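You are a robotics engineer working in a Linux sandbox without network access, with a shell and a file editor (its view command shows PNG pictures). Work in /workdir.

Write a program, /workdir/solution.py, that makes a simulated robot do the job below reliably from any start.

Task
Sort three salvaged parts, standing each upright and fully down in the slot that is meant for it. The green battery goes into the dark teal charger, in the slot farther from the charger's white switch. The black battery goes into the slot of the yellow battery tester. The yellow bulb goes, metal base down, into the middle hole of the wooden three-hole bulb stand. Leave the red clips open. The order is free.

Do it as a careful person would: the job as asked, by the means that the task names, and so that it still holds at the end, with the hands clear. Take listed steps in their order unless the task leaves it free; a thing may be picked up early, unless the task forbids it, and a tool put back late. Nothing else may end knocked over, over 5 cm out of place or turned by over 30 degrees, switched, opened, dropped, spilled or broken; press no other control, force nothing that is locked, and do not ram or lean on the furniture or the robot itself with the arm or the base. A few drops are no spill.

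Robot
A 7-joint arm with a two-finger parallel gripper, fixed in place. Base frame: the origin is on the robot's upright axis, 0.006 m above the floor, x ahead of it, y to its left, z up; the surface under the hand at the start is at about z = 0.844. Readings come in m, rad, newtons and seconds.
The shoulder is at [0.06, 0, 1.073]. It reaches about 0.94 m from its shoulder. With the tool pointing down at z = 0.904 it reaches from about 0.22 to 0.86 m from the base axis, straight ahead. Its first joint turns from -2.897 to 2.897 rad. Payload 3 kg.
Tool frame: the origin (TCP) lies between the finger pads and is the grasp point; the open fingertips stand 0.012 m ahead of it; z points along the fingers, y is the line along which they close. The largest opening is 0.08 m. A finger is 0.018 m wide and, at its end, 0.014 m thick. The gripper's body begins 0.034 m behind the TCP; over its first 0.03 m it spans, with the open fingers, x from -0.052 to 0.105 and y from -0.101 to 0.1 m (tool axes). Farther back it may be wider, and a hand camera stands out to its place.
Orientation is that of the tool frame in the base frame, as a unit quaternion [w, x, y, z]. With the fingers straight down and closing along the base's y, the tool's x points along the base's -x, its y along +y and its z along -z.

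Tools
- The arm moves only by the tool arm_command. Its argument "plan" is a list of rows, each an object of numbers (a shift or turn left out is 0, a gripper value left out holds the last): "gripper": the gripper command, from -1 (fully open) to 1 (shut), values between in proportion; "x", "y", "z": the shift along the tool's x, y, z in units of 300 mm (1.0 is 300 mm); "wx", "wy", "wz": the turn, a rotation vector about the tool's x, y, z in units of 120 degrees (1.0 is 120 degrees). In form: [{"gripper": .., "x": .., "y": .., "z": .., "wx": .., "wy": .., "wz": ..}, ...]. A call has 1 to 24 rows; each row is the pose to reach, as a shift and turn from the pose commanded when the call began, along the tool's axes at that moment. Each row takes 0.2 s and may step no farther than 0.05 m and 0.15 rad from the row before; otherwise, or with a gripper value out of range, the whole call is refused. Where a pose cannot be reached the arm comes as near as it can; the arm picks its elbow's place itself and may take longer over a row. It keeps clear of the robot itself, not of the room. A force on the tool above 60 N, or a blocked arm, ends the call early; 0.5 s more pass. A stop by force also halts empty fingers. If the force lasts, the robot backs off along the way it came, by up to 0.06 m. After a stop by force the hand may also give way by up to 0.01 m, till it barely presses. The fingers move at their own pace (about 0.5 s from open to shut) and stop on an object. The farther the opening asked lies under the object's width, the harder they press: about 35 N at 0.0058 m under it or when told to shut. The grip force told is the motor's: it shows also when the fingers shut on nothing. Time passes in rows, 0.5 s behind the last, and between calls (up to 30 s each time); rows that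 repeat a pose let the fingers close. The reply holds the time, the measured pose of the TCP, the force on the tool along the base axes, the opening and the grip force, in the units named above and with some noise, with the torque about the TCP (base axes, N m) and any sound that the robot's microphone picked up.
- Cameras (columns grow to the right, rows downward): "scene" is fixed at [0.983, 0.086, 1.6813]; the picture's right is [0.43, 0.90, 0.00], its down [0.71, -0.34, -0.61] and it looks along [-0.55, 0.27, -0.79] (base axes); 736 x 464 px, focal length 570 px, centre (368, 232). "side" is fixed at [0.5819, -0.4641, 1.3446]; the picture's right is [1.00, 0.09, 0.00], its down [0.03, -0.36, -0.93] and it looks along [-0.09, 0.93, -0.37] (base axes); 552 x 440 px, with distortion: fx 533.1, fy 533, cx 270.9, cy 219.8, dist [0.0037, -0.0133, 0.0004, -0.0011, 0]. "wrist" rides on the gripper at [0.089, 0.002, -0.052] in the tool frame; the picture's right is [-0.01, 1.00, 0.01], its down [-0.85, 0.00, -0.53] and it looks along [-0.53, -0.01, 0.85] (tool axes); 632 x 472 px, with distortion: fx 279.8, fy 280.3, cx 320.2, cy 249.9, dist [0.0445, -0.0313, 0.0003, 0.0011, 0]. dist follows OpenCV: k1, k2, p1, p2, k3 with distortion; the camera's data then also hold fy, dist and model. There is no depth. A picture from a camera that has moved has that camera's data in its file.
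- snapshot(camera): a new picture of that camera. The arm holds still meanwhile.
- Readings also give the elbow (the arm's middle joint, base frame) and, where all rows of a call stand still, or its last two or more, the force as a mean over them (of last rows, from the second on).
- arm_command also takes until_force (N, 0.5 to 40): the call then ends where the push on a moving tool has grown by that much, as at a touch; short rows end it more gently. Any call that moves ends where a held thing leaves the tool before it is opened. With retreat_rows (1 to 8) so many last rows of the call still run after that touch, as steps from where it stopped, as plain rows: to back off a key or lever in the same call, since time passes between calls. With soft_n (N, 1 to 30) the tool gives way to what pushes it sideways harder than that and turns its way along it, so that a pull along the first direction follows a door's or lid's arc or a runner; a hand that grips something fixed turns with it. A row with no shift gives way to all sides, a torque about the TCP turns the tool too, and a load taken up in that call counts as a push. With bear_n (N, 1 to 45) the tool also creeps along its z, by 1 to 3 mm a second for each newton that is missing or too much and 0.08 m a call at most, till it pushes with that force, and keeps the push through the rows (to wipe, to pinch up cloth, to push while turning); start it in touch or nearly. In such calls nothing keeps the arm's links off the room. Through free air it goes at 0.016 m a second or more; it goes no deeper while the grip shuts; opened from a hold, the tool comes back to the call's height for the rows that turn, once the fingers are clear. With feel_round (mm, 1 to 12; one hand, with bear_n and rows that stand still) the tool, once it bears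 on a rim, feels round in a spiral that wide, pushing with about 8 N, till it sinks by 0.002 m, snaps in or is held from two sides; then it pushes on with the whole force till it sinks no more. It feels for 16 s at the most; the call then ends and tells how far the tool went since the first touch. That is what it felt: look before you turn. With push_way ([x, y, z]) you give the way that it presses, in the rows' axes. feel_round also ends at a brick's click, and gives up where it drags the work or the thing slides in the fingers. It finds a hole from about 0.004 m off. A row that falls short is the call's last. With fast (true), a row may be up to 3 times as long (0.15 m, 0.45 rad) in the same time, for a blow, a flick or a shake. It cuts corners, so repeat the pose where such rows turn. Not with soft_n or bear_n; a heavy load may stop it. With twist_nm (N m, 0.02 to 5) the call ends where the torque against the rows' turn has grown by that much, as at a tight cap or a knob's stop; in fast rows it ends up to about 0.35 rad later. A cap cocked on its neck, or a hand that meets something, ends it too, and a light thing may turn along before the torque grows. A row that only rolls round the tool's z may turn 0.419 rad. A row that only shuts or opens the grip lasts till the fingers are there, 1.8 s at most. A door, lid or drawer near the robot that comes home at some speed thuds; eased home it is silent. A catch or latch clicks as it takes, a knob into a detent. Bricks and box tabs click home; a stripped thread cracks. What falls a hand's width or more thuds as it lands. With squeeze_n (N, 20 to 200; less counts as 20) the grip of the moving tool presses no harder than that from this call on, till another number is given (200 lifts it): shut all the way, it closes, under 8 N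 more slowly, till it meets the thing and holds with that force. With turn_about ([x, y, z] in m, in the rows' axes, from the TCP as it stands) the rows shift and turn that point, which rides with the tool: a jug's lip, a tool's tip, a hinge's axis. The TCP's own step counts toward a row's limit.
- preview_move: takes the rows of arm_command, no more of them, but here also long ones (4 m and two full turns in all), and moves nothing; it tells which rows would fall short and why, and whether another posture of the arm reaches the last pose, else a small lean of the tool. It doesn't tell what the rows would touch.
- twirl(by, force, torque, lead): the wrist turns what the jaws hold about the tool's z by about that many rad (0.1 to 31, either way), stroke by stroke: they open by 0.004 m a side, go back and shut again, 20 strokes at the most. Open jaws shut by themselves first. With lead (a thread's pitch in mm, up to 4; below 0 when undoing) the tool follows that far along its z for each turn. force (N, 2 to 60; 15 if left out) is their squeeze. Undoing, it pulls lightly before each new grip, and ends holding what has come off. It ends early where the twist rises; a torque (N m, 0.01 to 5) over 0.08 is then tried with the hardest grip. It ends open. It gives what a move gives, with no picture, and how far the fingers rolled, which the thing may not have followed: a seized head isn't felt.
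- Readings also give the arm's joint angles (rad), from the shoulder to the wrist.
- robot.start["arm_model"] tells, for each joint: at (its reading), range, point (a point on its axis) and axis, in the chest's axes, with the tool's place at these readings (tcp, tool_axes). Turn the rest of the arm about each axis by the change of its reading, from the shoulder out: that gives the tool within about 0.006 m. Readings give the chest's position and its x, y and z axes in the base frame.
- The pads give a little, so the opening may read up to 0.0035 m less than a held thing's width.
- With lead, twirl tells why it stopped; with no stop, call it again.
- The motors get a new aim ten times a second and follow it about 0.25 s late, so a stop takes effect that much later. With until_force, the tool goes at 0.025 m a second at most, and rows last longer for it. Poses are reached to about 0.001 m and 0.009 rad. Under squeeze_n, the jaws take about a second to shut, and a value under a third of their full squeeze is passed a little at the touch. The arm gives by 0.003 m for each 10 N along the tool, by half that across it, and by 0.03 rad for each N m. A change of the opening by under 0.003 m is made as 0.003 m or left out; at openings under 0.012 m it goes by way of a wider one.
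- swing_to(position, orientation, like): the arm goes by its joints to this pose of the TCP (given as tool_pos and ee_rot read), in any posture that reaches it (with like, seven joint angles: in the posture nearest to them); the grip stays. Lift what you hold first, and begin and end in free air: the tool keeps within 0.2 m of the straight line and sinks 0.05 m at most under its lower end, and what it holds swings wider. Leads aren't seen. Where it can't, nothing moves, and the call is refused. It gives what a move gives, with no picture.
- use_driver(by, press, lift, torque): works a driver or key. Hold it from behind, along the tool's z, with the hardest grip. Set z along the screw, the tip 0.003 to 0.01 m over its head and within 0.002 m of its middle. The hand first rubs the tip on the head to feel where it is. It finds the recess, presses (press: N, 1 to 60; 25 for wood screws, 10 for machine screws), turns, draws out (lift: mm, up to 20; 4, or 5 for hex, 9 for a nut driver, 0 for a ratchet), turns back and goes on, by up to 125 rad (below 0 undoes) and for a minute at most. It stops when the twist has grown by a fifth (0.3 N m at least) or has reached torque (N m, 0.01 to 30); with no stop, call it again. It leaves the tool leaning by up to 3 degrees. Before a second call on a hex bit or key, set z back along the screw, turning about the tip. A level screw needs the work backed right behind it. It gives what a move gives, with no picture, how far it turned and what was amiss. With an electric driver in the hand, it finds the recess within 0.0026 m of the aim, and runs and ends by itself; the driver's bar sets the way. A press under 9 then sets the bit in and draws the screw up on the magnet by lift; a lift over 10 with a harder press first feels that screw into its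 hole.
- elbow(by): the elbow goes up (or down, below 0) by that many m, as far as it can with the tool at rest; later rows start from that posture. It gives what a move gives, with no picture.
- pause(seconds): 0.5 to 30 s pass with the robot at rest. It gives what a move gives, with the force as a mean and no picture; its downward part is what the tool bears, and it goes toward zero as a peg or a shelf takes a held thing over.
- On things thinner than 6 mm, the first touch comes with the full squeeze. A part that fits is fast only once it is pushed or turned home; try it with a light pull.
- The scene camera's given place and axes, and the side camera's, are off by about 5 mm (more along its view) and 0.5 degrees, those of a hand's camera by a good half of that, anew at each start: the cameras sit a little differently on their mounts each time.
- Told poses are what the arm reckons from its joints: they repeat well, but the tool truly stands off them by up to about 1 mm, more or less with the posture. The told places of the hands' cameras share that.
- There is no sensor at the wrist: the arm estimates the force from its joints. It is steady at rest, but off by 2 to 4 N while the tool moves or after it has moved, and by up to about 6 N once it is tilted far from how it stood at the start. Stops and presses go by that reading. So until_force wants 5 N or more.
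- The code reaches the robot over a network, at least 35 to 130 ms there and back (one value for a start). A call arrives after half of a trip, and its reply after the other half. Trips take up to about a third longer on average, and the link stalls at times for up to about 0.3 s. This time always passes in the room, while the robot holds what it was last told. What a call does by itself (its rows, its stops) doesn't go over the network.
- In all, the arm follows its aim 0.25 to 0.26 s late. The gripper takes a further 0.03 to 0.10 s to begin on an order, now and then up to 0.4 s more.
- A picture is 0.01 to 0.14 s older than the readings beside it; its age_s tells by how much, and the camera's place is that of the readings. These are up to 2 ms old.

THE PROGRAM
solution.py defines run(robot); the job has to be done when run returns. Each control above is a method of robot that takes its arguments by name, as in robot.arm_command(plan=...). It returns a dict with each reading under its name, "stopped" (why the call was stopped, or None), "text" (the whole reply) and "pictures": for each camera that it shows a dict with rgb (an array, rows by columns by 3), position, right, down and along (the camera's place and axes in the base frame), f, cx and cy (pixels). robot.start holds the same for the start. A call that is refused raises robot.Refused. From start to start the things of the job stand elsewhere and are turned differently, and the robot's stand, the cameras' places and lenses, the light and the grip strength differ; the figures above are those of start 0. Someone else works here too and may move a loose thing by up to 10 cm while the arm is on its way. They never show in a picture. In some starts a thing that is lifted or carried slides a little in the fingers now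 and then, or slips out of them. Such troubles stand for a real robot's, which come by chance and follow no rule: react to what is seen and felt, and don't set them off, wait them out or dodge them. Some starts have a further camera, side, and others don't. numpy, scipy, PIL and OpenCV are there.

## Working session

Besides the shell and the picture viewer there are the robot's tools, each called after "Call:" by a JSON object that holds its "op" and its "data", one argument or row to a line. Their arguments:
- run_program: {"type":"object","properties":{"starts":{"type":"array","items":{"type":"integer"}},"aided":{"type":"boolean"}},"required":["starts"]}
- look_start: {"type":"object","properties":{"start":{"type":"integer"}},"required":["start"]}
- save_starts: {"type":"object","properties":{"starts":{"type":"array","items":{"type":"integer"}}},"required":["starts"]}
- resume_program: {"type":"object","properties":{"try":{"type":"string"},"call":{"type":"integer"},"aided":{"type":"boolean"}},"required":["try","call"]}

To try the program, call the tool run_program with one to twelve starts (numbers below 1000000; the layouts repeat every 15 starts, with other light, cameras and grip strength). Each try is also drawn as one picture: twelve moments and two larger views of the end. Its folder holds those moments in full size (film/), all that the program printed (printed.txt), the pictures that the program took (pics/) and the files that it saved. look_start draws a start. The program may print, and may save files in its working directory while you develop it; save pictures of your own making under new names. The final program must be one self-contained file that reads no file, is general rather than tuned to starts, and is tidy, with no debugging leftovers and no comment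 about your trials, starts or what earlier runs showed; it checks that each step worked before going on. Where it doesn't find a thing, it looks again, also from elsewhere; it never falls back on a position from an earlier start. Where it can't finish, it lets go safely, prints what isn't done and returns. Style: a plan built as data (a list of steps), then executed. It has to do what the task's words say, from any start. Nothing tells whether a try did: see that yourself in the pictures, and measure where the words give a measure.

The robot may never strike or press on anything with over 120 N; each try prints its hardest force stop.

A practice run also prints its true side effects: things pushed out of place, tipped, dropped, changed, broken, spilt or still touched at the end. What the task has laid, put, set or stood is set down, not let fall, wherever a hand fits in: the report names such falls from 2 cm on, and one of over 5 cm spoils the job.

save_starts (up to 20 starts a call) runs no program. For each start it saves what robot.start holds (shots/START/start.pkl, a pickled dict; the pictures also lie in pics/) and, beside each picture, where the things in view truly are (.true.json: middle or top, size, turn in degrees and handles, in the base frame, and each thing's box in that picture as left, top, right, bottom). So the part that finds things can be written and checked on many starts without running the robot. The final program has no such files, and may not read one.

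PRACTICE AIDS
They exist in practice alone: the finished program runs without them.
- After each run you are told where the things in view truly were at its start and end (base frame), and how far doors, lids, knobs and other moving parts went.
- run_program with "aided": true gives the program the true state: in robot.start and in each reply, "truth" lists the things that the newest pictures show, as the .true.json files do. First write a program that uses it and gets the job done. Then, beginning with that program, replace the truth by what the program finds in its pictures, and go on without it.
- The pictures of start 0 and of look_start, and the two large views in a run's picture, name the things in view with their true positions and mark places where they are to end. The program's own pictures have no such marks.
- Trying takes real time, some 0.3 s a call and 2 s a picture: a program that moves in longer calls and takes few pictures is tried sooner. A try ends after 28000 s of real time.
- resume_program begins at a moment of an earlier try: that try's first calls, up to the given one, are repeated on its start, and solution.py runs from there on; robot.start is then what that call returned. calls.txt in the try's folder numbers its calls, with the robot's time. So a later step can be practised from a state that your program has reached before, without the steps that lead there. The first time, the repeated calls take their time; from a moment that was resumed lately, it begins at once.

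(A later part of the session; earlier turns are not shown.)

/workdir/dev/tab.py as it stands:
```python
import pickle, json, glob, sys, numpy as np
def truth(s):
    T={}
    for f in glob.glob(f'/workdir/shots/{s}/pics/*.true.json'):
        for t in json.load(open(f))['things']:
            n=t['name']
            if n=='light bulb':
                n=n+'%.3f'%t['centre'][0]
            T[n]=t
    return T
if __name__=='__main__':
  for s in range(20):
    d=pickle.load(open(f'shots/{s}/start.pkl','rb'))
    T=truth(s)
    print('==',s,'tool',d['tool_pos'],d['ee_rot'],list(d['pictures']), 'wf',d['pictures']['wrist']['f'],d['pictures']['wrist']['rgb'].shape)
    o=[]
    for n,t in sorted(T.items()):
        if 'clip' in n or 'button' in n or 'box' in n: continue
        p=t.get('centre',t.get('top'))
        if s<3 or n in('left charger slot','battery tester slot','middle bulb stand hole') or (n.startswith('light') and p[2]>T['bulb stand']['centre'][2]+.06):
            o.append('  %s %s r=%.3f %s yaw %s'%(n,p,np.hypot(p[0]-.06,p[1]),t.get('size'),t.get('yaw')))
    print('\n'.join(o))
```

```bash
J=/tmp/bash_jobs.1000/bda1ce1b6c76; ls $J; cat $J/rc; cat $J/stdout | tail -60; cat $J/stderr | tail; cd /workdir; ls . dev dev/parts runs; wc dev/parts/*
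```

```text
pid
stderr
stdout
waiter
.:
dev
pics
runs
shots
solution.py
start0

dev:
ba.py
data.py
dims.json
dims.py
head.py
lib.py
m1.png
m2.png
m3.png
mont.py
ov.py
parts
t1.py
t2.py
t3.py
t4.py
t5.py
tab.py
tab2.py

dev/parts:
a_head.py
b_arm.py
c_view.py
d_edges.py
e_find.py
x_aided.py
z_log.py

runs:
003_start13
004_start13
005_start0
006_start1
006_start10
006_start11
006_start12
006_start2
006_start3
006_start4
006_start5
006_start6
006_start7
006_start8
006_start9
007_start2
008_start9
   75   221  1947 dev/parts/a_head.py
  157   785  7044 dev/parts/b_arm.py
   47   324  2560 dev/parts/c_view.py
  185  1131  9019 dev/parts/d_edges.py
  130   854  6700 dev/parts/e_find.py
  137   465  8721 dev/parts/x_aided.py
   33   102   961 dev/parts/z_log.py
  764  3882 36952 totalcat: /tmp/bash_jobs.1000/bda1ce1b6c76/rc: No such file or directory
```

```bash
cd /workdir/dev; cat parts/a_head.py parts/b_arm.py parts/c_view.py
```

```text
"""Stands two batteries and a bulb upright in the holders meant for them."""
import itertools
from collections import namedtuple

import cv2
import numpy as np
from scipy import ndimage
from scipy.optimize import least_squares
from scipy.spatial.transform import Rotation

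UP = np.array([0.0, 0.0, 1.0])
Pose = namedtuple("Pose", "p R")


class Trouble(Exception):
    """A step did not work out."""


# ---------------------------------------------------------------- geometry

def unit(v):
    return v / np.linalg.norm(v, axis=-1, keepdims=True)


def turn(vector):
    """The rotation matrix of a rotation vector."""
    return cv2.Rodrigues(np.asarray(vector, float))[0]


def turn_vector(matrix):
    return Rotation.from_matrix(matrix).as_rotvec()


def heading(angle):
    return np.array([np.cos(angle), np.sin(angle), 0.0])


def bearing(v):
    return np.arctan2(v[1], v[0])


def shifted(pose, by):
    return Pose(pose.p + by, pose.R)


def compose(outer, inner):
    return Pose(outer.p + outer.R @ inner.p, outer.R @ inner.R)


def invert(pose):
    return Pose(-pose.R.T @ pose.p, pose.R.T)


def hand_axes(yaw, pitch=0.0, roll=0.0):
    """Fingers down with the camera toward yaw; pitch raises the camera, roll a finger."""
    x = heading(yaw)
    return np.column_stack([x, np.cross(-UP, x), -UP]) @ turn([0, pitch, 0]) @ turn([roll, 0, 0])


def beads(a, b, radius, gap):
    """Spheres (x, y, z, radius) strung from a to b."""
    count = int(np.ceil(np.linalg.norm(np.subtract(b, a)) / gap)) + 1
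    return np.column_stack([np.linspace(a, b, count), np.full(count, radius)])


def slab(corner, side_a, side_b, radius, gap):
    """Spheres that cover a rectangle."""
    return np.vstack([beads(s[:3], s[:3] + side_b, radius, gap)
                      for s in beads(corner, np.add(corner, side_a), radius, gap)])


def placed(spheres, pose):
    return np.column_stack([spheres[:, :3] @ pose.R.T + pose.p, spheres[:, 3]])


# ---------------------------------------------------------------- the arm

class Kinematics:
    """Forward and inverse kinematics from the robot's own arm model."""

    LEAST_ELBOW_BEND = 0.68
    LIMIT_MARGIN = 0.08

    def __init__(self, start):
        model = start["arm_model"]
        chest = Pose(np.array(start["chest position"]), np.array(start["chest axes"]).T)
        self.zero = np.array(model["at"])
        self.points = np.array(model["point"]) @ chest.R.T + chest.p
        self.axes = unit(np.array(model["axis"]) @ chest.R.T)
        self.tool = Pose(chest.R @ model["tcp"] + chest.p, chest.R @ np.array(model["tool_axes"]).T)
        self.shoulder = self.points[0]
        self.low, self.high = (np.array(model["range"]) + [self.LIMIT_MARGIN, -self.LIMIT_MARGIN]).T
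        self.low[3] = self.LEAST_ELBOW_BEND

    def forward(self, joints):
        """The tool's pose, and a point on and the direction of each joint's axis."""
        R, p = np.eye(3), np.zeros(3)
        points, axes = [], []
        for point, axis, angle in zip(self.points, self.axes, joints - self.zero):
            points.append(R @ point + p)
            axes.append(R @ axis)
            R = R @ turn(axis * angle)
            p = points[-1] - R @ point
        return Pose(R @ self.tool.p + p, R @ self.tool.R), np.array(points), np.array(axes)

    def inverse(self, pose, seed=None):
        """Joint angles with the elbow up that reach the pose, or None."""
        if seed is None:
            toward = bearing(pose.p - 0.25 * pose.R[:, 2] - self.shoulder)
            seed = np.array([toward, 0.3, 0.0, 1.9, 0.0, 0.9, 0.0])
            x = self.forward(seed)[0].R.T @ pose.R[:, 0]
            middle = (self.low[6] + self.high[6]) / 2
            seed[6] = middle + (bearing(x) - middle + np.pi) % (2 * np.pi) - np.pi
        joints = np.clip(seed, self.low, self.high)
        for _ in range(40):
            at, points, axes = self.forward(joints)
            miss = np.r_[pose.p - at.p, 0.3 * turn_vector(pose.R @ at.R.T)]
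            if np.linalg.norm(miss) < 2e-4:
                return joints
            jacobian = np.vstack([np.cross(axes, at.p - points).T, 0.3 * axes.T])
            ease = np.array([1, 1, 0.03, 1, 1, 1, 1.0])
            for _ in range(2):
                step = ease * (jacobian.T @ np.linalg.solve(jacobian * ease @ jacobian.T + 1e-4 * np.eye(6), miss))
                ease[(joints <= self.low) & (step < 0) | (joints >= self.high) & (step > 0)] = 0
            joints = np.clip(joints + step * min(1, 0.4 / np.abs(step).max()), self.low, self.high)
        return None


def hand_boxes(opening):
    """The hand as boxes (least and greatest corner) in the tool frame."""
    half = opening / 2
    boxes = [((-0.021, -0.103, -0.06), (0.021, 0.103, -0.035)),
             ((-0.031, -0.103, -0.125), (0.031, 0.103, -0.06)),
             ((-0.052, -0.02, -0.085), (0.0, 0.02, -0.04)),
             ((0.0, -0.015, -0.105), (0.085, 0.015, -0.065)),
             ((0.074, -0.02, -0.085), (0.12, 0.02, -0.04))]
    for side in (1, -1):
        for outer, back, front in ((0.014, -0.012, 0.012), (0.026, -0.04, -0.012)):
            near, far = sorted((side * half, side * (half + outer)))
            boxes.append(((-0.009, near, back), (0.009, far, front)))
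    return np.array(boxes)


class Room:
    """What the arm has to keep off: spheres, and the table top."""

    def __init__(self, spheres, table):
        self.spheres, self.table = spheres, table

    def hand_gap(self, pose, opening):
        boxes = hand_boxes(opening)
        middle, half = boxes.mean(axis=1), (boxes[:, 1] - boxes[:, 0]) / 2
        above = pose.p[2] + (middle @ pose.R[2] - half @ np.abs(pose.R[2])).min() - self.table
        near = self.spheres[np.linalg.norm(self.spheres[:, :3] - pose.p, axis=1) < 0.25]
        local = (near[:, :3] - pose.p) @ pose.R
        outside = np.maximum(np.abs(local[:, None] - middle) - half, 0)
        return (np.linalg.norm(outside, axis=2).min(axis=1) - near[:, 3]).min(initial=above)

    def spheres_gap(self, spheres):
        apart = np.linalg.norm(spheres[:, None, :3] - self.spheres[:, :3], axis=2)
        above = (spheres[:, 2] - spheres[:, 3]).min() - self.table
        return (apart - spheres[:, 3:] - self.spheres[:, 3]).min(initial=above)

    def links_gap(self, kinematics, joints):
        tool, points, axes = kinematics.forward(joints)
        wrist, back = points[5], -tool.R[:, 2]
        return self.spheres_gap(np.vstack([
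            beads(tool.p + 0.15 * back, tool.p + 0.26 * back, 0.052, 0.03),
            beads(wrist - 0.05 * axes[5], wrist + 0.05 * axes[5], 0.06, 0.05),
            beads(wrist, points[3], 0.065, 0.08),
            placed(np.array([[0.04, -0.04, -0.135, 0.035], [0.0, -0.06, -0.135, 0.035]]), tool)]))


class Arm:
    """Moves the robot and keeps its latest readings."""

    OPEN = 0.08

    def __init__(self, robot):
        self.robot = robot
        self.kinematics = Kinematics(robot.start)
        self.reply = robot.start
        self.aim = self.pose

    @property
    def pose(self):
        w, x, y, z = self.reply["ee_rot"]
        return Pose(np.array(self.reply["tool_pos"]), Rotation.from_quat([x, y, z, w]).as_matrix())

    @property
    def joints(self):
        return np.array(self.reply["joint angles"])

    @property
    def opening(self):
        return self.reply["gripper_width"]

    @property
    def force(self):
        return np.array(self.reply["wrist_force"])

    def call(self, control, aim, **arguments):
        """Runs one control; tells why it was stopped, if it was."""
        try:
            self.reply = getattr(self.robot, control)(**arguments)
        except self.robot.Refused as refusal:
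            raise Trouble(f"the robot refused a move ({refusal})") from refusal
        self.aim = self.pose if self.reply["stopped"] else aim
        return self.reply["stopped"]

    def line(self, goal, step=0.03, **options):
        """Goes straight to the goal, by the given length per row."""
        shift = self.aim.R.T @ (goal.p - self.aim.p)
        twist = turn_vector(self.aim.R.T @ goal.R)
        count = int(np.clip(np.ceil(max(np.linalg.norm(shift) / step, np.linalg.norm(twist) / 0.12)), 1, 24))
        whole = np.r_[shift / 0.3, twist / np.radians(120)]
        rows = [dict(zip(("x", "y", "z", "wx", "wy", "wz"), (whole * k / count).tolist()))
                for k in range(1, count + 1)]
        return self.call("arm_command", goal, plan=rows, **options)

    def swing(self, goal, joints):
        x, y, z, w = Rotation.from_matrix(goal.R).as_quat().tolist()
        return self.call("swing_to", goal, position=goal.p.tolist(), orientation=[w, x, y, z], like=joints.tolist())

    def fingers(self, opening, **options):
        command = float(np.clip(1 - 2 * opening / self.OPEN, -1, 1))
        return self.call("arm_command", self.aim, plan=[{"gripper": command}] * 2, **options)

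    def rest(self, seconds=0.5):
        return self.call("pause", self.aim, seconds=seconds)


# ---------------------------------------------------------------- cameras

class View:
    """One picture with its camera; a wrist picture also knows the tool's pose."""

    def __init__(self, picture, tool=None, opening=None):
        self.rgb = np.ascontiguousarray(picture["rgb"], dtype=np.uint8)
        self.smooth = cv2.GaussianBlur(self.rgb.astype(np.float32), (0, 0), 0.6)
        self.size = np.array(self.rgb.shape[1::-1])
        self.focal = np.array([picture["f"], picture.get("fy", picture["f"])])
        self.centre = np.array([picture["cx"], picture["cy"]]) - 0.5
        self.dist = np.array(picture.get("dist", np.zeros(5)), float)
        axes = np.column_stack([picture["right"], picture["down"], picture["along"]])
        self.told = self.camera = Pose(np.array(picture["position"], float), axes)
        self.tool, self.opening = tool, opening

    def correct(self, mount):
        """Applies a shift and a turn, both in the camera's axes, to its told place."""
        self.camera = Pose(self.told.p + self.told.R @ mount[:3], self.told.R @ turn(mount[3:]))

    def project(self, points):
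        """Pixels of points in the base frame; far off the picture where they cannot be seen."""
        local = (points - self.camera.p) @ self.camera.R
        depth = np.maximum(local[..., 2], 1e-6)
        x, y = local[..., 0] / depth, local[..., 1] / depth
        k1, k2, p1, p2, k3 = self.dist
        r2 = np.minimum(x * x + y * y, 9.0)
        radial = 1 + r2 * (k1 + r2 * (k2 + r2 * k3))
        bent = np.stack([x * radial + 2 * p1 * x * y + p2 * (r2 + 2 * x * x),
                         y * radial + 2 * p2 * x * y + p1 * (r2 + 2 * y * y)], axis=-1)
        sane = (r2 < 4.0) & (1 + r2 * (3 * k1 + r2 * (5 * k2 + r2 * 7 * k3)) > 0.6)
        return np.where(sane[..., None], bent * self.focal + self.centre, -1e3)

    def undistort(self, pixels):
        """Directions, in the camera's axes, of the rays through the pixels."""
        bent = (np.reshape(pixels, (-1, 1, 2)) - self.centre) / self.focal
        flat = cv2.undistortPointsIter(bent, np.eye(3), self.dist, None, None, (cv2.TERM_CRITERIA_COUNT, 20, 0))
        return unit(np.column_stack([flat[:, 0], np.ones(len(flat))]))

    def colours(self, pixels):
        """The picture's colours at a table of pixels."""
        return cv2.remap(self.smooth, pixels.astype(np.float32), None, cv2.INTER_CUBIC, borderMode=cv2.BORDER_REPLICATE)

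    def shows(self, pixels, border=3):
        return np.all((pixels >= border) & (pixels <= self.size - 1 - border), axis=-1)
```

```bash
cd /workdir/dev; cat parts/d_edges.py parts/e_find.py; cat t5.py
```

```text
# ---------------------------------------------------------------- fitting shapes to edges
# An edge sample is a row: point (3), direction along the edge (3), direction outward (3),
# and the change of colour to expect on the way out (3; zero where it is unknown).

ANY = np.zeros(3)
LIGHTER = unit(np.ones(3))
DARKER = -LIGHTER


def samples(points, along, outward, change):
    return np.hstack(np.broadcast_arrays(points, along, outward, change))


def straight_edge(a, b, outward, change, count):
    return samples(np.linspace(a, b, count + 2)[1:-1], unit(np.subtract(b, a)), np.array(outward, float), change)


def rectangle_edges(left, right, front, back, height, change, gap=0.004):
    corners = np.array([(left, front, height), (right, front, height), (right, back, height), (left, back, height)])
    return np.vstack([straight_edge(a, b, unit(np.cross(b - a, UP)), change, round(np.linalg.norm(b - a) / gap) - 1)
                      for a, b in zip(corners, np.roll(corners, -1, axis=0))])


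def ring_edges(centre, radius, change, count=32):
    angles = np.arange(count) * 2 * np.pi / count
    outward = np.column_stack([np.cos(angles), np.sin(angles), np.zeros(count)])
    return samples(centre + radius * outward, np.cross(UP, outward), outward, change)


def facing(edges, eye):
    """Tells which samples have their outer side toward the eye."""
    return np.sum((eye - edges[:, :3]) * edges[:, 6:9], axis=1) > 0


def outline_edges(heights, radii, slopes, eye, change=ANY):
    """The outline, as the eye sees it, of a body turned about the z axis."""
    heights, radii, slopes = np.broadcast_arrays(heights, radii, slopes)
    cosine = (radii + slopes * (eye[2] - heights)) / max(np.hypot(*eye[:2]), 1e-6)
    seen = np.abs(cosine) < 1
    half = np.arccos(cosine[seen])
    angles = bearing(eye) + np.r_[half, -half]
    heights, radii, slopes = (np.tile(v[seen], 2)[:, None] for v in (heights, radii, slopes))
    radial = np.column_stack([np.cos(angles), np.sin(angles), np.zeros(len(angles))])
    points, outward = radii * radial + heights * UP, unit(radial - slopes * UP)
    return samples(points, unit(np.cross(outward, eye - points)), outward, change)


def ball_edges(centre, radius, eye, count=48):
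    """The outline of a ball as the eye sees it."""
    ahead = unit(eye - centre)
    across = unit(np.cross(ahead, np.eye(3)[np.argmin(np.abs(ahead))]))
    angles = np.arange(count)[:, None] * 2 * np.pi / count
    sine = min(radius / np.linalg.norm(eye - centre), 0.99)
    around = np.cos(angles) * across + np.sin(angles) * np.cross(ahead, across)
    outward = sine * ahead + np.sqrt(1 - sine ** 2) * around
    return samples(centre + radius * outward, np.cross(ahead, around), outward, ANY)


def behind_spheres(eye, points, spheres):
    rays = points - eye
    reach = np.clip((spheres[:, :3] - eye) @ rays.T / np.sum(rays ** 2, axis=1), 0, 1)
    miss = np.linalg.norm(eye + reach[..., None] * rays - spheres[:, None, :3], axis=2)
    return np.any(miss < spheres[:, 3:], axis=0)


def behind_hand(eye, points, tool, opening):
    """Tells which points the hand's body or fingers hide from the eye."""
    origin, rays = (eye - tool.p) @ tool.R, (points - eye) @ tool.R + 1e-12
    hidden = np.zeros(points.shape[:-1], bool)
    for box in np.delete(hand_boxes(opening), [3, 4], axis=0):
        a, b = (box[0] - 0.001 - origin) / rays, (box[1] + 0.001 - origin) / rays
        enter, leave = np.minimum(a, b).max(axis=-1), np.maximum(a, b).min(axis=-1)
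        hidden |= (enter < leave) & (enter > 0) & (enter < 1)
    return hidden


class Fit:
    """A shape whose pose is fitted to the edges in some views.

    slack holds how far the pose may be off, in three shifts and three turns along the shape's
    own axes. The pose of a shape that rides with the hand is in the tool frame."""

    def __init__(self, edges, pose, slack, views, screens=np.zeros((0, 4)), rides=False, weight=1.0):
        self.edges, self.guess, self.views, self.screens = edges, pose, views, screens
        self.slack, self.rides, self.weight = np.array(slack, float), rides, weight
        self.free = self.slack > 0
        self.pose, self.sights = pose, []

    def move(self, amounts):
        change = np.zeros(6)
        change[self.free] = amounts * self.slack[self.free]
        self.pose = Pose(self.guess.p + self.guess.R @ change[:3], self.guess.R @ turn(change[3:]))

    def pose_in(self, view):
        return compose(view.tool, self.pose) if self.rides else self.pose

    def expected(self, view):
        """The visible samples, their pixels and their outward directions in the picture."""
        pose, eye = self.pose_in(view), view.camera.p
        edges = self.edges((eye - pose.p) @ pose.R, view)
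        points = edges[:, :3] @ pose.R.T + pose.p
        seen = view.shows(view.project(points)) & ~behind_spheres(eye, points, self.screens)
        if view.tool and self.free.any():
            seen &= ~behind_hand(eye, points, view.tool, view.opening)
        edges, points = edges[seen], points[seen]
        pixels = view.project(points)
        along, outward = (view.project(points + 1e-4 * edges[:, k:k + 3] @ pose.R.T) - pixels for k in (3, 6))
        normals = unit(along[:, ::-1] * [1, -1] + 1e-12)
        return edges, pixels, normals * np.where(np.sum(normals * outward, axis=1) < 0, -1, 1)[:, None]

    def search(self, reach):
        """Finds, in each view, the edge that belongs to each sample, within reach pixels."""
        self.sights = []
        offsets = np.arange(-reach - 3, reach + 3.01, 0.5)
        for view in self.views:
            edges, pixels, normals = self.expected(view)
            if len(edges) < 8:
                continue
            colours = view.colours(pixels[:, None] + offsets[:, None] * normals[:, None])
            slope = 2 * ndimage.gaussian_filter1d(colours, 1.2, axis=1, order=1)
            change = edges[:, None, 9:]
            strength = np.where(change.any(axis=2), np.sum(slope * change, axis=2), np.linalg.norm(slope, axis=2))
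            strength = np.maximum(strength, 0)
            rows = np.arange(len(edges))
            # The whole shape is slid to its best place first, so that samples agree on their edges.
            slides = np.array(list(itertools.product(np.arange(-reach, reach + 1), repeat=2)))
            slides = slides[np.linalg.norm(slides, axis=1) <= reach] @ normals.T
            scores = np.sqrt(strength)[rows, np.rint(2 * (slides - offsets[0])).astype(int)].sum(axis=1)
            away = offsets[1:-1] - slides[np.argmax(scores)][:, None]
            before, here, after = strength[:, :-2], strength[:, 1:-1], strength[:, 2:]
            merit = here * np.exp(-away ** 2 / 6) * ((here > before) & (here >= after) & (np.abs(away) < 3))
            best = np.argmax(merit, axis=1)
            before, here, after = before[rows, best], here[rows, best], after[rows, best]
            found = offsets[best + 1] + np.clip(0.25 * (after - before) / (2 * here - before - after + 1e-9), -0.5, 0.5)
            trust = np.clip((here - 1.5) / 5, 0, 1) * (merit[rows, best] > 0)
            self.sights.append((view, edges[:, :3], normals, np.sum(pixels * normals, axis=1) + found, trust))

    def misses(self):
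        """For each view, how many pixels each sample lies off its edge, and the edge's trust."""
        for view, points, normals, found, trust in self.sights:
            pose = self.pose_in(view)
            yield np.sum(view.project(points @ pose.R.T + pose.p) * normals, axis=1) - found, trust

    def support(self):
        """The share of the samples that lie on an edge."""
        hits = [(np.abs(miss) < 1.0) & (trust > 0.1) for miss, trust in self.misses()]
        return np.concatenate(hits).mean() if hits else 0.0


def adjust(fits, reaches=(5, 2, 0, 0), mount=None):
    """Fits shapes to their views; with a mount, the wrist camera's place is fitted along."""
    movers = fits + ([mount] if mount else [])
    ends = np.cumsum([mover.free.sum() for mover in movers])

    def residuals(amounts):
        for mover, part in zip(movers, np.split(amounts, ends)):
            mover.move(part)
        return np.concatenate([amounts] + [
            fit.weight * np.sign(miss) * np.sqrt(trust * np.log1p((miss / spread) ** 2))
            for fit in fits for miss, trust in fit.misses()])

    amounts = np.zeros(ends[-1])
    for reach in reaches:
        spread = 0.6 + 0.4 * reach
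        for fit in fits:
            fit.search(reach)
        amounts = least_squares(residuals, amounts, diff_step=None, xtol=1e-4, ftol=1e-4, max_nfev=15).x
        residuals(amounts)


class Mount:
    """How the wrist camera truly sits, against its told place."""

    SLACK = np.array([0.003, 0.003, 0.005, 0.005, 0.005, 0.005])
    free = SLACK > 0

    def __init__(self):
        self.error, self.views = np.zeros(6), []

    def move(self, amounts):
        self.error = amounts * self.SLACK
        for view in self.views:
            view.correct(self.error)


# ---------------------------------------------------------------- finding things roughly

WOOD = (190, 145, 85)
# What a thing looks like from above: the height of its top over the table, and patches
# (left, right, front, back in mm from its own origin; colour), the first of which holds the rest.
TOPS = {
    "charger": (0.034, [(-28, 118, -68, 28, (48, 66, 73)), (-15, 61, -58, -34, (140, 150, 130)),
                        (86, 104, -22, 6, (195, 193, 185)), (-8, 8, -8, 8, (32, 40, 44)),
                        (32, 48, -8, 8, (32, 40, 44))]),
    "tester": (0.028, [(-41, 41, -94, 22, (190, 140, 35)), (-31, 31, -53, -27, (150, 158, 132)),
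                       (-25, 25, -46, -34, (115, 122, 104)), (-15, 15, -85, -67, (72, 68, 62)),
                       (-12, 12, -12, 14, (48, 42, 36))]),
    "tray": (0.016, [(-116, 116, -81, 81, WOOD), (-100, 100, -65, 65, (120, 118, 116))]),
    "red box": (0.06, [(-62, 62, -54, 54, (160, 130, 90)), (-46, 46, -38, 38, (140, 28, 22))]),
}
Spot = namedtuple("Spot", "score pose")


def tones(rgb):
    """Lightness, redness and yellowness as logarithms, so that light and colour cast only add."""
    red, green, blue = np.moveaxis(np.log(np.maximum(rgb, 0) + np.float32(14)), -1, 0)
    return np.stack([(red + green) / 2, red - green, (red + green) / 2 - blue], axis=-1).astype(np.float32)


def tones_at(view, points):
    """The tones at a table of points, and whether the view shows each."""
    pixels = view.project(points)
    seen = view.shows(pixels, 1)
    if view.tool:
        seen[seen] = ~behind_hand(view.camera.p, points[seen], view.tool, view.opening)
    return tones(view.colours(pixels)), seen


def level_grid(centre, reach, cell, height):
    steps = np.arange(-round(reach / cell), round(reach / cell) + 1) * cell
    x, y = np.meshgrid(centre[0] + steps, centre[1] + steps)
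    return np.stack([x, y, np.full(x.shape, height)], axis=-1)


def spot_top(name, view, table, centre, reach):
    """Where the top of a box-like thing matches the view best."""
    height, patches = TOPS[name]
    cell = 0.004 if reach > 0.3 else 0.002
    left, right, front, back = np.array(patches[0][:4]) / 1000
    paint = np.zeros((patches[0][3] - patches[0][2], patches[0][1] - patches[0][0], 3), np.float32)
    for x0, x1, y0, y1, colour in patches:
        paint[y0 - patches[0][2]:y1 - patches[0][2], x0 - patches[0][0]:x1 - patches[0][0]] = colour
    size = round((right - left) / cell), round((back - front) / cell)
    pattern = tones(cv2.resize(cv2.GaussianBlur(paint, (0, 0), 2), size, interpolation=cv2.INTER_AREA))
    pattern -= pattern.mean(axis=(0, 1))

    grid = level_grid(centre, reach + 0.13, cell, table + height)
    plan, seen = tones_at(view, grid)
    if seen.sum() < size[0] * size[1]:
        return []
    plan[~seen] = np.median(plan[seen], axis=0)
    plan = cv2.GaussianBlur(np.dstack([plan, seen.astype(np.float32)]), (0, 0), 0.002 / cell)
    hull = cv2.convexHull(np.argwhere(seen)[:, ::-1].astype(np.float32))[:, 0]

    def window_mean(image):
        return cv2.blur(image, size, anchor=(0, 0))[:image.shape[0] - size[1] + 1, :image.shape[1] - size[0] + 1]

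    spots = []
    for yaw in np.radians(np.arange(-180, 180, 6)):
        axes = turn(UP * yaw)
        flat = axes[:2, :2]
        corner = flat @ (hull @ flat).min(axis=0)
        extent = np.maximum(np.ptp(hull @ flat, axis=0).astype(int), size)
        turned = cv2.warpAffine(plan, np.column_stack([flat, corner]), extent.tolist(),
                                flags=cv2.INTER_LINEAR | cv2.WARP_INVERSE_MAP)
        image = np.ascontiguousarray(turned[..., :3])
        means = window_mean(turned)
        spread = window_mean(np.einsum("ijk,ijk->ij", image, image)) - np.einsum("ijk,ijk->ij", *[means[..., :3]] * 2)
        own = 3 * np.mean(pattern ** 2)
        score = cv2.matchTemplate(image, pattern, cv2.TM_CCORR) / (size[0] * size[1])
        score = score / np.sqrt(own * np.maximum(spread, 0.4 * own)) * (means[..., 3] > 0.8)
        row, column = np.unravel_index(np.argmax(score), score.shape)
        origin = grid[0, 0, :2] + cell * (corner + flat @ [column - 0.5, row - 0.5]) - flat @ [left, front]
        spots.append(Spot(score[row, column], Pose(np.r_[origin, table + height], axes)))
    return [max(spots, key=lambda spot: spot.score)]


def ramp(value, nought, one):
    return np.clip((value - nought) / (one - nought), 0, 1)


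def best_spots(scores, poses_of, places, count, apart):
    """The best few places that lie apart from each other."""
    spots, scores = [], scores.copy()
    while len(spots) < count and scores.max(initial=0) > 0:
        k = np.argmax(scores)
        spots.append(Spot(scores[k], poses_of(k)))
        scores[np.linalg.norm(places - places[k], axis=1) < apart] = 0
    return spots


def wood_tone(view, table):
    """The usual tone of the table top in this view."""
    plan, seen = tones_at(view, level_grid((0.5, 0.0), 0.8, 0.02, table))
    plan = plan[seen & (plan[..., 2] > 0.3) & (plan[..., 1] > 0) & (plan[..., 1] < plan[..., 2])]
    return np.median(plan, axis=0) if len(plan) > 10 else tones(np.array(WOOD))


def spot_bulbs(yellow, view, table, centre, reach, heights):
    """Round outlines of a bulb's size that are yellow, or else white or grey, inside."""
    wood = wood_tone(view, table)

    def likeness(tone):
        if yellow:
            return ramp(tone[..., 2] - wood[2], 0.0, 0.2) * ramp(tone[..., 1] - 0.35 * tone[..., 2], 0.2, 0.05)
        return ramp(np.hypot(tone[..., 1] - 0.03, tone[..., 2] - 0.08), 0.35, 0.2) * ramp(tone[..., 0] - wood[0], -0.7, -0.4)

    grid = np.vstack([level_grid(centre, reach, 0.004, table + height) for height in heights])
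    tone, seen = tones_at(view, grid)
    places = grid[seen & (likeness(tone) > 0.2)]
    scores = np.zeros(len(places))
    angles = np.arange(20)[:, None] * np.pi / 10
    for first in range(0, len(places), 5000):
        middle = places[first:first + 5000, None]
        ahead = unit(middle - view.camera.p)
        across = unit(np.cross(ahead, view.camera.R[:, 1]))
        around = GLOBE_RADIUS * (np.cos(angles) * across + np.sin(angles) * np.cross(ahead, across))
        inner, seen = tones_at(view, middle + 0.8 * around)
        outer = tones(view.colours(view.project(middle + 1.2 * around)))
        contrast = ramp(np.linalg.norm((inner - outer) * [0.5, 1, 1], axis=2), 0.05, 0.3)
        even = ramp(np.linalg.norm((inner - np.median(inner, axis=1)[:, None]) * [0.4, 1, 0.6], axis=2), 0.35, 0.15)
        scores[first:first + 5000] = np.mean(contrast * even * likeness(inner) * seen, axis=1)
    return best_spots(scores, lambda k: Pose(places[k], np.eye(3)), places, 4, 0.05)


from data import *
import time
from lib import start,truth
GLOBE_RADIUS=.03
exec(code('a_head','b_arm','c_view','d_edges','e_find'))
R={}
for s in range(int(sys.argv[1]),int(sys.argv[2])):
    S=start(s); T={**truth(s%15+15),**truth(s%15),**truth(s)}
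    bulbs=sorted([t['centre'] for n,t in T.items() if n.startswith('light')],key=lambda c:-c[2])
    for c,p in S['pictures'].items():
        v=View(p,Pose(*toolpose(S)),.08) if c=='wrist' else View(p)
        for n,tn in(('charger','left charger slot'),('tester','battery tester slot'),('tray','battery tray'),('red box','used battery box'),('y',0),('w',0)):
            if tn and tn not in T: continue
            t=time.time()
            if tn: sp=spot_top(n,v,.85,(.45,0),.8); X=[T[tn].get('top') or T[tn]['centre']]
            elif n=='y': sp=spot_bulbs(True,v,.85,(.45,0),.9,[.116]); X=bulbs[:1]
            else:
                h=T['middle bulb stand hole']; sp=spot_bulbs(False,v,.85,(.45,0),.9,[.088]); X=[h['top']+k*.066*heading(np.radians(h['yaw'])) for k in(1,-1)]
            e=[min(np.linalg.norm(a.pose.p[:2]-x[:2]) for x in X) for a in sp]
            R.setdefault((n,c),[]).append((s,[a.score for a,x in zip(sp,e) if x<.04],[a.score for a,x in zip(sp,e) if x>=.04],time.time()-t,min(e+[9])))
for k,r in sorted(R.items()):
    good=np.array(sum([x[1] for x in r],[])); bad=sorted([(round(float(max(x[2])),2),x[0]) for x in r if x[2]],reverse=True)
    print(k,'hit',len(good),'/',len(r),'good',np.percentile(good,[0,10,50]),'bad',bad[:4],'t %.1f'%np.mean([x[3] for x in r]),'err %.3f'%np.median([x[4] for x in r]))
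```

```bash
cd /workdir/dev; ps aux | grep t5 | head; cat parts/x_aided.py parts/z_log.py; cat data.py lib.py mont.py
```

```text
agent     2284  0.0  0.0   4320  2656 ?        S    10:35   0:00 grep t5
class Aided:
    def __init__(s, robot):
        s.robot=robot; s.arm=Arm(robot); s.K=s.arm.kinematics; s.T={}; s.load=None; s.held=None
        s.take(robot.start,True)
    def take(s,r,first=False):
        bulbs=[t for t in r['truth'] if t['name']=='light bulb']
        for t in r['truth']:
            n=t['name']
            if n=='light bulb':
                if first and t['centre'][2]<max(b['centre'][2] for b in bulbs): continue
                if not first and 0.05<np.linalg.norm(np.array(t['centre'][:2])-s.T['middle bulb stand hole']['top'][:2])<.08 and t['foot_top_z'][0]<s.table+.015: continue
            k='centre' if 'centre' in t else 'top'
            if n in s.T and n!=s.held and 'disc' not in n and 'foot' not in n and np.linalg.norm(np.subtract(t[k],s.T[n][k]))>.003: note('MOVED',n,s.T[n][k],t[k],t.get('tilt'),s.T[n].get('yaw'),t.get('yaw'))
            if n==s.held:
                P=s.arm.pose; note('   inhand',(P.R.T@(t['centre']-P.p)*1e3).round(1),'tilt',t['tilt'],'w',s.arm.opening)
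            s.T[n]=t
    def snap(s,cam='wrist'): s.take(s.robot.snapshot(camera=cam))
    def frame(s,n):
        t=s.T[n]; return Pose(np.array(t['top']),turn(UP*np.radians(t['yaw'])))
    @property
    def table(s): return s.T['left charger slot']['top'][2]-.034
    def room(s,skip=None):
        C=s.frame('left charger slot'); Te=s.frame('battery tester slot'); St=s.frame('middle bulb stand hole')
        clip=np.vstack([slab([-.004,.0185,0],[.008,0,0],[0,0,.053],.004,.006),slab([-.004,.0185,.053],[.008,0,0],[0,.006,.031],.004,.006)])
        S=[placed(np.vstack([clip,clip+[.04,0,0,0],slab([-.03,-.07,-.01],[.15,0,0],[0,.1,0],.01,.02),slab([-.1,-.172,.03],[.086,0,0],[0,.073,0],.01,.015),
            slab([.03,.04,.3],[.5,0,0],[0,0,.3],.02,.03),slab([.03,.04,.3],[.5,0,0],[0,.15,0],.02,.03),slab([-.2,.17,0],[.9,0,0],[0,0,.3],.02,.04)]),C),
           placed(np.vstack([clip,slab([-.04,-.09,-.005],[.08,0,0],[0,.11,0],.01,.02)]),Te),placed(np.array([[.066,0,.076,.03],[-.066,0,.076,.03]]),St)]
        for n in('rechargeable battery','alkaline battery','light bulb'):
            if n in(skip,s.held): continue
            c=np.array(s.T[n]['centre'])
            S.append(beads(c-.022*UP,c+.022*UP,.008,.008) if n!='light bulb' else np.r_[c+.023*UP,.03][None])
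        return Room(np.vstack(S),s.table)
    def gap(s,room,q):
        P=s.K.forward(q)[0]
        g=min(room.hand_gap(P,s.arm.opening),room.links_gap(s.K,q))
        return g if s.load is None else min(g,room.spheres_gap(placed(s.load,P)))
    def chk(s,tag,st):
        a=s.arm; note(tag,'t',a.reply['time_s'],'err',((a.pose.p-a.aim.p)*1e3).round(1),(turn_vector(a.pose.R@a.aim.R.T)*1e3).round(),'F',a.force,'q',a.joints.round(2),'w',a.opening,a.reply['gripper_force'],st or '',[l for l in a.reply['text'].split('\n') if 'sound' in l or 'heard' in l] or '')
        if st and tag not in('down',): raise Trouble(tag+' '+str(st))
    def travel(s,goal):
        room=s.room(); a=s.arm
        def via(P,h,r):
            v=(P.p-s.K.shoulder)*[1,1,0]; n=np.linalg.norm(v)
            return Pose(P.p-v/n*max(0,n-r)+UP*max(0,s.table+h-P.p[2]),P.R)
        routes=[[goal]]
        for h,r in((.18,.78),(.24,.7),(.3,.6)):
            routes+=[[via(a.aim,h,r),goal],[via(goal,h,r),goal],[via(a.aim,h,r),via(goal,h,r),goal]]
        qg=s.K.inverse(goal)
        if qg is None: raise Trouble('no ik')
        need=min(.025,.8*s.gap(room,a.joints),.8*s.gap(room,qg))
        for route in routes:
            Q=[s.K.inverse(P) for P in route]
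            if any(q is None for q in Q): continue
            if all(s.gap(room,q)>=need for u,v in zip([a.joints]+Q,Q) for q in np.linspace(u,v,2+int(np.abs(v-u).max()/.05))):
                for P,q in zip(route,Q):
                    s.chk('swing',a.swing(P,q)); note('      wanted',q.round(2))
                return
        raise Trouble('no route')
    def view(s,X,dist,pref=0.,slant=0.):
        room=s.room(); out=bearing(X-s.K.shoulder); best=[]
        for yaw in np.arange(12)*np.pi/6:
          for pitch in(-.15,0,.2,.4,.6):
            for roll in(-.4,0,.4):
              R=hand_axes(out+yaw,pitch,roll)
              for b in(.2,.45):
                d=R@[-np.sin(b),0,np.cos(b)]
                want=-UP*np.cos(slant)+heading(out+pref)*np.sin(slant)
                best.append((np.linalg.norm(d-want)+.15*abs(pitch)+.2*abs(roll),Pose(X-dist*d-R@[.089,0,-.052],R)))
        for c,P in sorted(best,key=lambda b:b[0]):
            if room.hand_gap(P,s.arm.opening)<.03: continue
            q=s.K.inverse(P)
            if q is not None and s.gap(room,q)>.03:
                s.travel(P); s.snap(); return
        note('no view')
    def insert(s,n,put,depth):
        a=s.arm
        s.chk('hover',a.line(shifted(put,UP*(depth+.008)))); s.snap(); s.snap('scene')
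        s.chk('down',a.line(shifted(put,-UP*.006),step=.004,until_force=7)); note('short by',(a.pose.p-put.p)*1e3); s.snap()
        s.chk('rest',a.rest())
        s.chk('open',a.fingers(.04 if n!='light bulb' else .08)); s.held=None; s.load=None; s.snap()
        s.chk('back',a.line(shifted(a.aim,-.05*put.R[:,2]))); s.snap()
        s.chk('back',a.line(shifted(a.aim,-.03*put.R[:,2]+.03*UP))); s.snap()
    def battery(s,n,slot):
        a=s.arm; F=s.frame(slot); out=bearing(F.R[:,1])
        for pitch in np.radians([25,30,35,40,45]):
            put=Pose(F.p+.042*UP-.002*heading(out),hand_axes(out,pitch))
            if s.K.inverse(shifted(put,.01*heading(out))) is not None: break
        note(n,'pitch',np.degrees(pitch))
        for pref,sl in((0,.6),(1.5,.5)): s.view(np.array(s.T[n]['centre']),.2,pref,sl)
        s.chk('part',a.fingers(.04))
        for tr in range(3):
            room=s.room(n); c=np.array(s.T[n]['centre']); cand=[]
            for yaw in out+np.arange(-12,12)*np.pi/12:
                P=Pose(c+.017*UP-.002*heading(yaw),hand_axes(yaw,pitch)); q=s.K.inverse(P)
                if q is not None: cand.append((min(.025,s.gap(room,q))-.002*abs(yaw-out)-.002*abs(q[6]+2),yaw-out,P))
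            g,y,P=max(cand,key=lambda c:c[0]); note('pick',g,y)
            s.travel(shifted(P,.06*UP)); s.snap()
            if np.linalg.norm(c-s.T[n]['centre'])>.002: continue
            s.chk('desc',a.line(P,.015)); s.snap()
            if np.linalg.norm(c-s.T[n]['centre'])<.002: break
            s.chk('up',a.line(shifted(P,.06*UP)))
        s.chk('shut',a.fingers(0)); s.held=n; s.snap()
        u=P.R.T@UP; s.load=beads(-.04*u,0*u,.009,.01)
        s.chk('lift',a.line(shifted(P,.08*UP))); s.snap()
        F=s.frame(slot); out=bearing(F.R[:,1]); put=Pose(F.p+.042*UP-.002*heading(out),hand_axes(out,pitch))
        s.travel(shifted(put,.09*UP-.08*heading(out)+.03*F.R[:,0])); s.snap()
        F=s.frame(slot); out=bearing(F.R[:,1]); put=Pose(F.p+.042*UP-.002*heading(out),hand_axes(out,pitch))
        s.travel(shifted(put,.055*UP-.06*heading(out))); s.snap()
        s.chk('over',a.line(shifted(put,.04*UP-.02*heading(out))))
        s.insert(n,put,.022)
    def bulb(s):
        a=s.arm; n='light bulb'
        for pref,sl in((0,.7),(-1,.4)): s.view(np.array(s.T[n]['centre']),.24,pref,sl)
        c=np.array(s.T[n]['centre'])+.023*UP; out=bearing(c-s.K.shoulder); room=s.room(n)
        s.chk('part',a.fingers(.08))
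        for roll in np.radians([15,18,21,24,27,30,33]):
            R=hand_axes(out+np.pi/2,0,-roll); P=Pose(c-.003*R[:,2],R); q=s.K.inverse(P)
            if q is not None and room.links_gap(s.K,q)>.02: break
        note('roll',np.degrees(roll),R[:,2],room.links_gap(s.K,q))
        s.travel(shifted(P,-.07*R[:,2])); s.snap()
        s.chk('desc',a.line(P,.015)); s.snap()
        s.chk('shut',a.fingers(0)); s.held=n; s.snap(); s.snap('scene')
        u=P.R.T@UP; s.load=np.vstack([beads(-.065*u,0*u,.014,.01),[0,0,0,.03]])
        s.chk('lift',a.line(shifted(P,.033*UP),.006)); s.snap()
        s.chk('lift',a.line(shifted(P,.06*UP-.05*heading(out)))); s.snap()
        for pref,sl in((3.14,.3),(0,.1)): s.view(s.frame('middle bulb stand hole').p,.25,pref,sl)
        F=s.frame('middle bulb stand hole'); R=hand_axes(bearing(F.R[:,1])+np.pi/2,0,-roll); put=Pose(F.p+.076*UP-.003*R[:,2],R)
        note('put gap',s.room().hand_gap(put,.08))
        s.travel(shifted(put,.12*UP)); s.snap()
        s.insert(n,put,.022)
def run(robot):
    A=Aided(robot)
    for f,args in((A.battery,('rechargeable battery','left charger slot')),(A.battery,('alkaline battery','battery tester slot')),(A.bulb,())):
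        try: f(*args)
        except Trouble as e:
            print('trouble',args,e); note(A.arm.reply['text']); A.arm.rest(2); A.snap(); A.snap('scene'); A.held=None; A.load=None
            A.arm.fingers(.08); A.arm.line(shifted(A.arm.aim,-.06*A.arm.aim.R[:,2]))


import pickle, time
np.set_printoptions(precision=4, suppress=True, linewidth=200)
_run = run


class _Spy:
    def __init__(self, robot):
        self._r = robot; self.start = robot.start; self.Refused = robot.Refused; self.log = [("start", {}, robot.start)]
    def __getattr__(self, name):
        def call(**kw):
            r = getattr(self._r, name)(**kw); self.log.append((name, kw, r)); return r
        return call


_lines = []
def note(*a):
    _lines.append("[%d] " % (len(_spy.log) - 1) + " ".join(str(x) for x in a))


def run(robot):
    global _spy
    _spy = _Spy(robot)
    t = time.process_time()
    try:
        _run(_spy)
    finally:
        for n, kw, r in _spy.log:
            for p in r.get("pictures", {}).values():
                p["rgb"] = cv2.imencode(".png", p["rgb"])[1]
        pickle.dump(_spy.log, open("log.pkl", "wb"))
        open("notes.txt", "w").write("\n".join(_lines) + "\ncpu %.1f\n" % (time.process_time() - t))
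import pickle, cv2, numpy as np, sys
from mont import mont
np.set_printoptions(precision=2,suppress=True,linewidth=200)
def code(*names):
    return '\n'.join(open('/workdir/dev/parts/%s.py'%n).read() for n in names)
def load(run):
    """yields (call, camera, picture, last readings, truth)"""
    L=pickle.load(open(f'/workdir/runs/{run}/log.pkl','rb')); out=[]; last=None
    for i,(n,kw,r) in enumerate(L):
        if 'tool_pos' in r: last=r
        for c,p in r.get('pictures',{}).items():
            p=dict(p); p['rgb']=cv2.imdecode(p['rgb'],1); out.append((i,c,p,last,r.get('truth')))
    return out
def toolpose(r):
    from scipy.spatial.transform import Rotation
    w,x,y,z=r['ee_rot']; return np.array(r['tool_pos']),Rotation.from_quat([x,y,z,w]).as_matrix()
def overlay(f,k,size=440,n=None):
    v,pts,nrm,found,trust=f.sights[k]; P=f.pose_in(v); u=v.project(pts@P.R.T+P.p)
    c=((u.max(0)+u.min(0))/2).round(); n=n or int((np.ptp(u,axis=0).max()+30)//2*2); s=size/n
    im=cv2.resize(cv2.getRectSubPix(v.rgb,(n,n),tuple(c-.5))[...,::-1],(size,size),interpolation=cv2.INTER_CUBIC)
    miss=(u*nrm).sum(1)-found
    for a,m,t in zip(u,miss,trust):
        cv2.circle(im,tuple((((a-c+n/2+.5)*s-.5)*16).astype(int)),22,(0,255,0) if abs(m)<1 and t>.1 else (0,0,255),-1,cv2.LINE_AA,4)
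    return im
import pickle, json, glob, sys, numpy as np, cv2
from tab import truth
from mont import mont
from scipy.spatial.transform import Rotation as Rot
np.set_printoptions(precision=4,suppress=True,linewidth=200)
def start(s): return pickle.load(open(f'/workdir/shots/{s}/start.pkl','rb'))
def K(p): return np.array([[p['f'],0,p['cx']],[0,p.get('fy',p['f']),p['cy']],[0,0,1.]])
def D(p): return np.array(p.get('dist',np.zeros(5)),float)
def Rc(p): return np.array([p['right'],p['down'],p['along']],float)
def proj(p,X):
    X=np.atleast_2d(np.array(X,float)); Y=(X-p['position'])@Rc(p).T
    return cv2.projectPoints(Y,np.zeros(3),np.zeros(3),K(p),D(p))[0][:,0]
def ray(p,uv):
    n=cv2.undistortPoints(np.array(uv,float).reshape(-1,1,2),K(p),D(p))[0,0]
    d=Rc(p).T@np.r_[n,1]; return np.array(p['position']),d/np.linalg.norm(d)
def tri(rays):
    A=sum(np.eye(3)-np.outer(d,d) for o,d in rays); b=sum((np.eye(3)-np.outer(d,d))@o for o,d in rays)
    X=np.linalg.solve(A,b); return X,np.array([np.linalg.norm(np.cross(X-o,d)) for o,d in rays])
def bench(s):
    c=truth(s%15)['left charger slot']; o=np.array(c['top'])-[0,0,.034]; a=np.radians(c['yaw'])
    return o,np.array([[np.cos(a),np.sin(a),0],[-np.sin(a),np.cos(a),0],[0,0,1]])
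def bray(s,cam,uv):
    o,d=ray(start(s)['pictures'][cam],uv); O,M=bench(s); return M@(o-O),M@d
import sys, cv2, numpy as np
def mont(ims, cols, out, scale=1.0):
    h=max(i.shape[0] for i in ims); w=max(i.shape[1] for i in ims)
    rows=(len(ims)+cols-1)//cols
    M=np.zeros((rows*h,cols*w,3),np.uint8)
    for k,i in enumerate(ims):
        M[(k//cols)*h:(k//cols)*h+i.shape[0],(k%cols)*w:(k%cols)*w+i.shape[1]]=i
    if scale!=1: M=cv2.resize(M,None,fx=scale,fy=scale,interpolation=cv2.INTER_AREA if scale<1 else cv2.INTER_CUBIC)
    cv2.imwrite(out,M)
if __name__=='__main__':
    mont([cv2.imread(f) for f in sys.argv[4:]],int(sys.argv[2]),sys.argv[1],float(sys.argv[3]))
```

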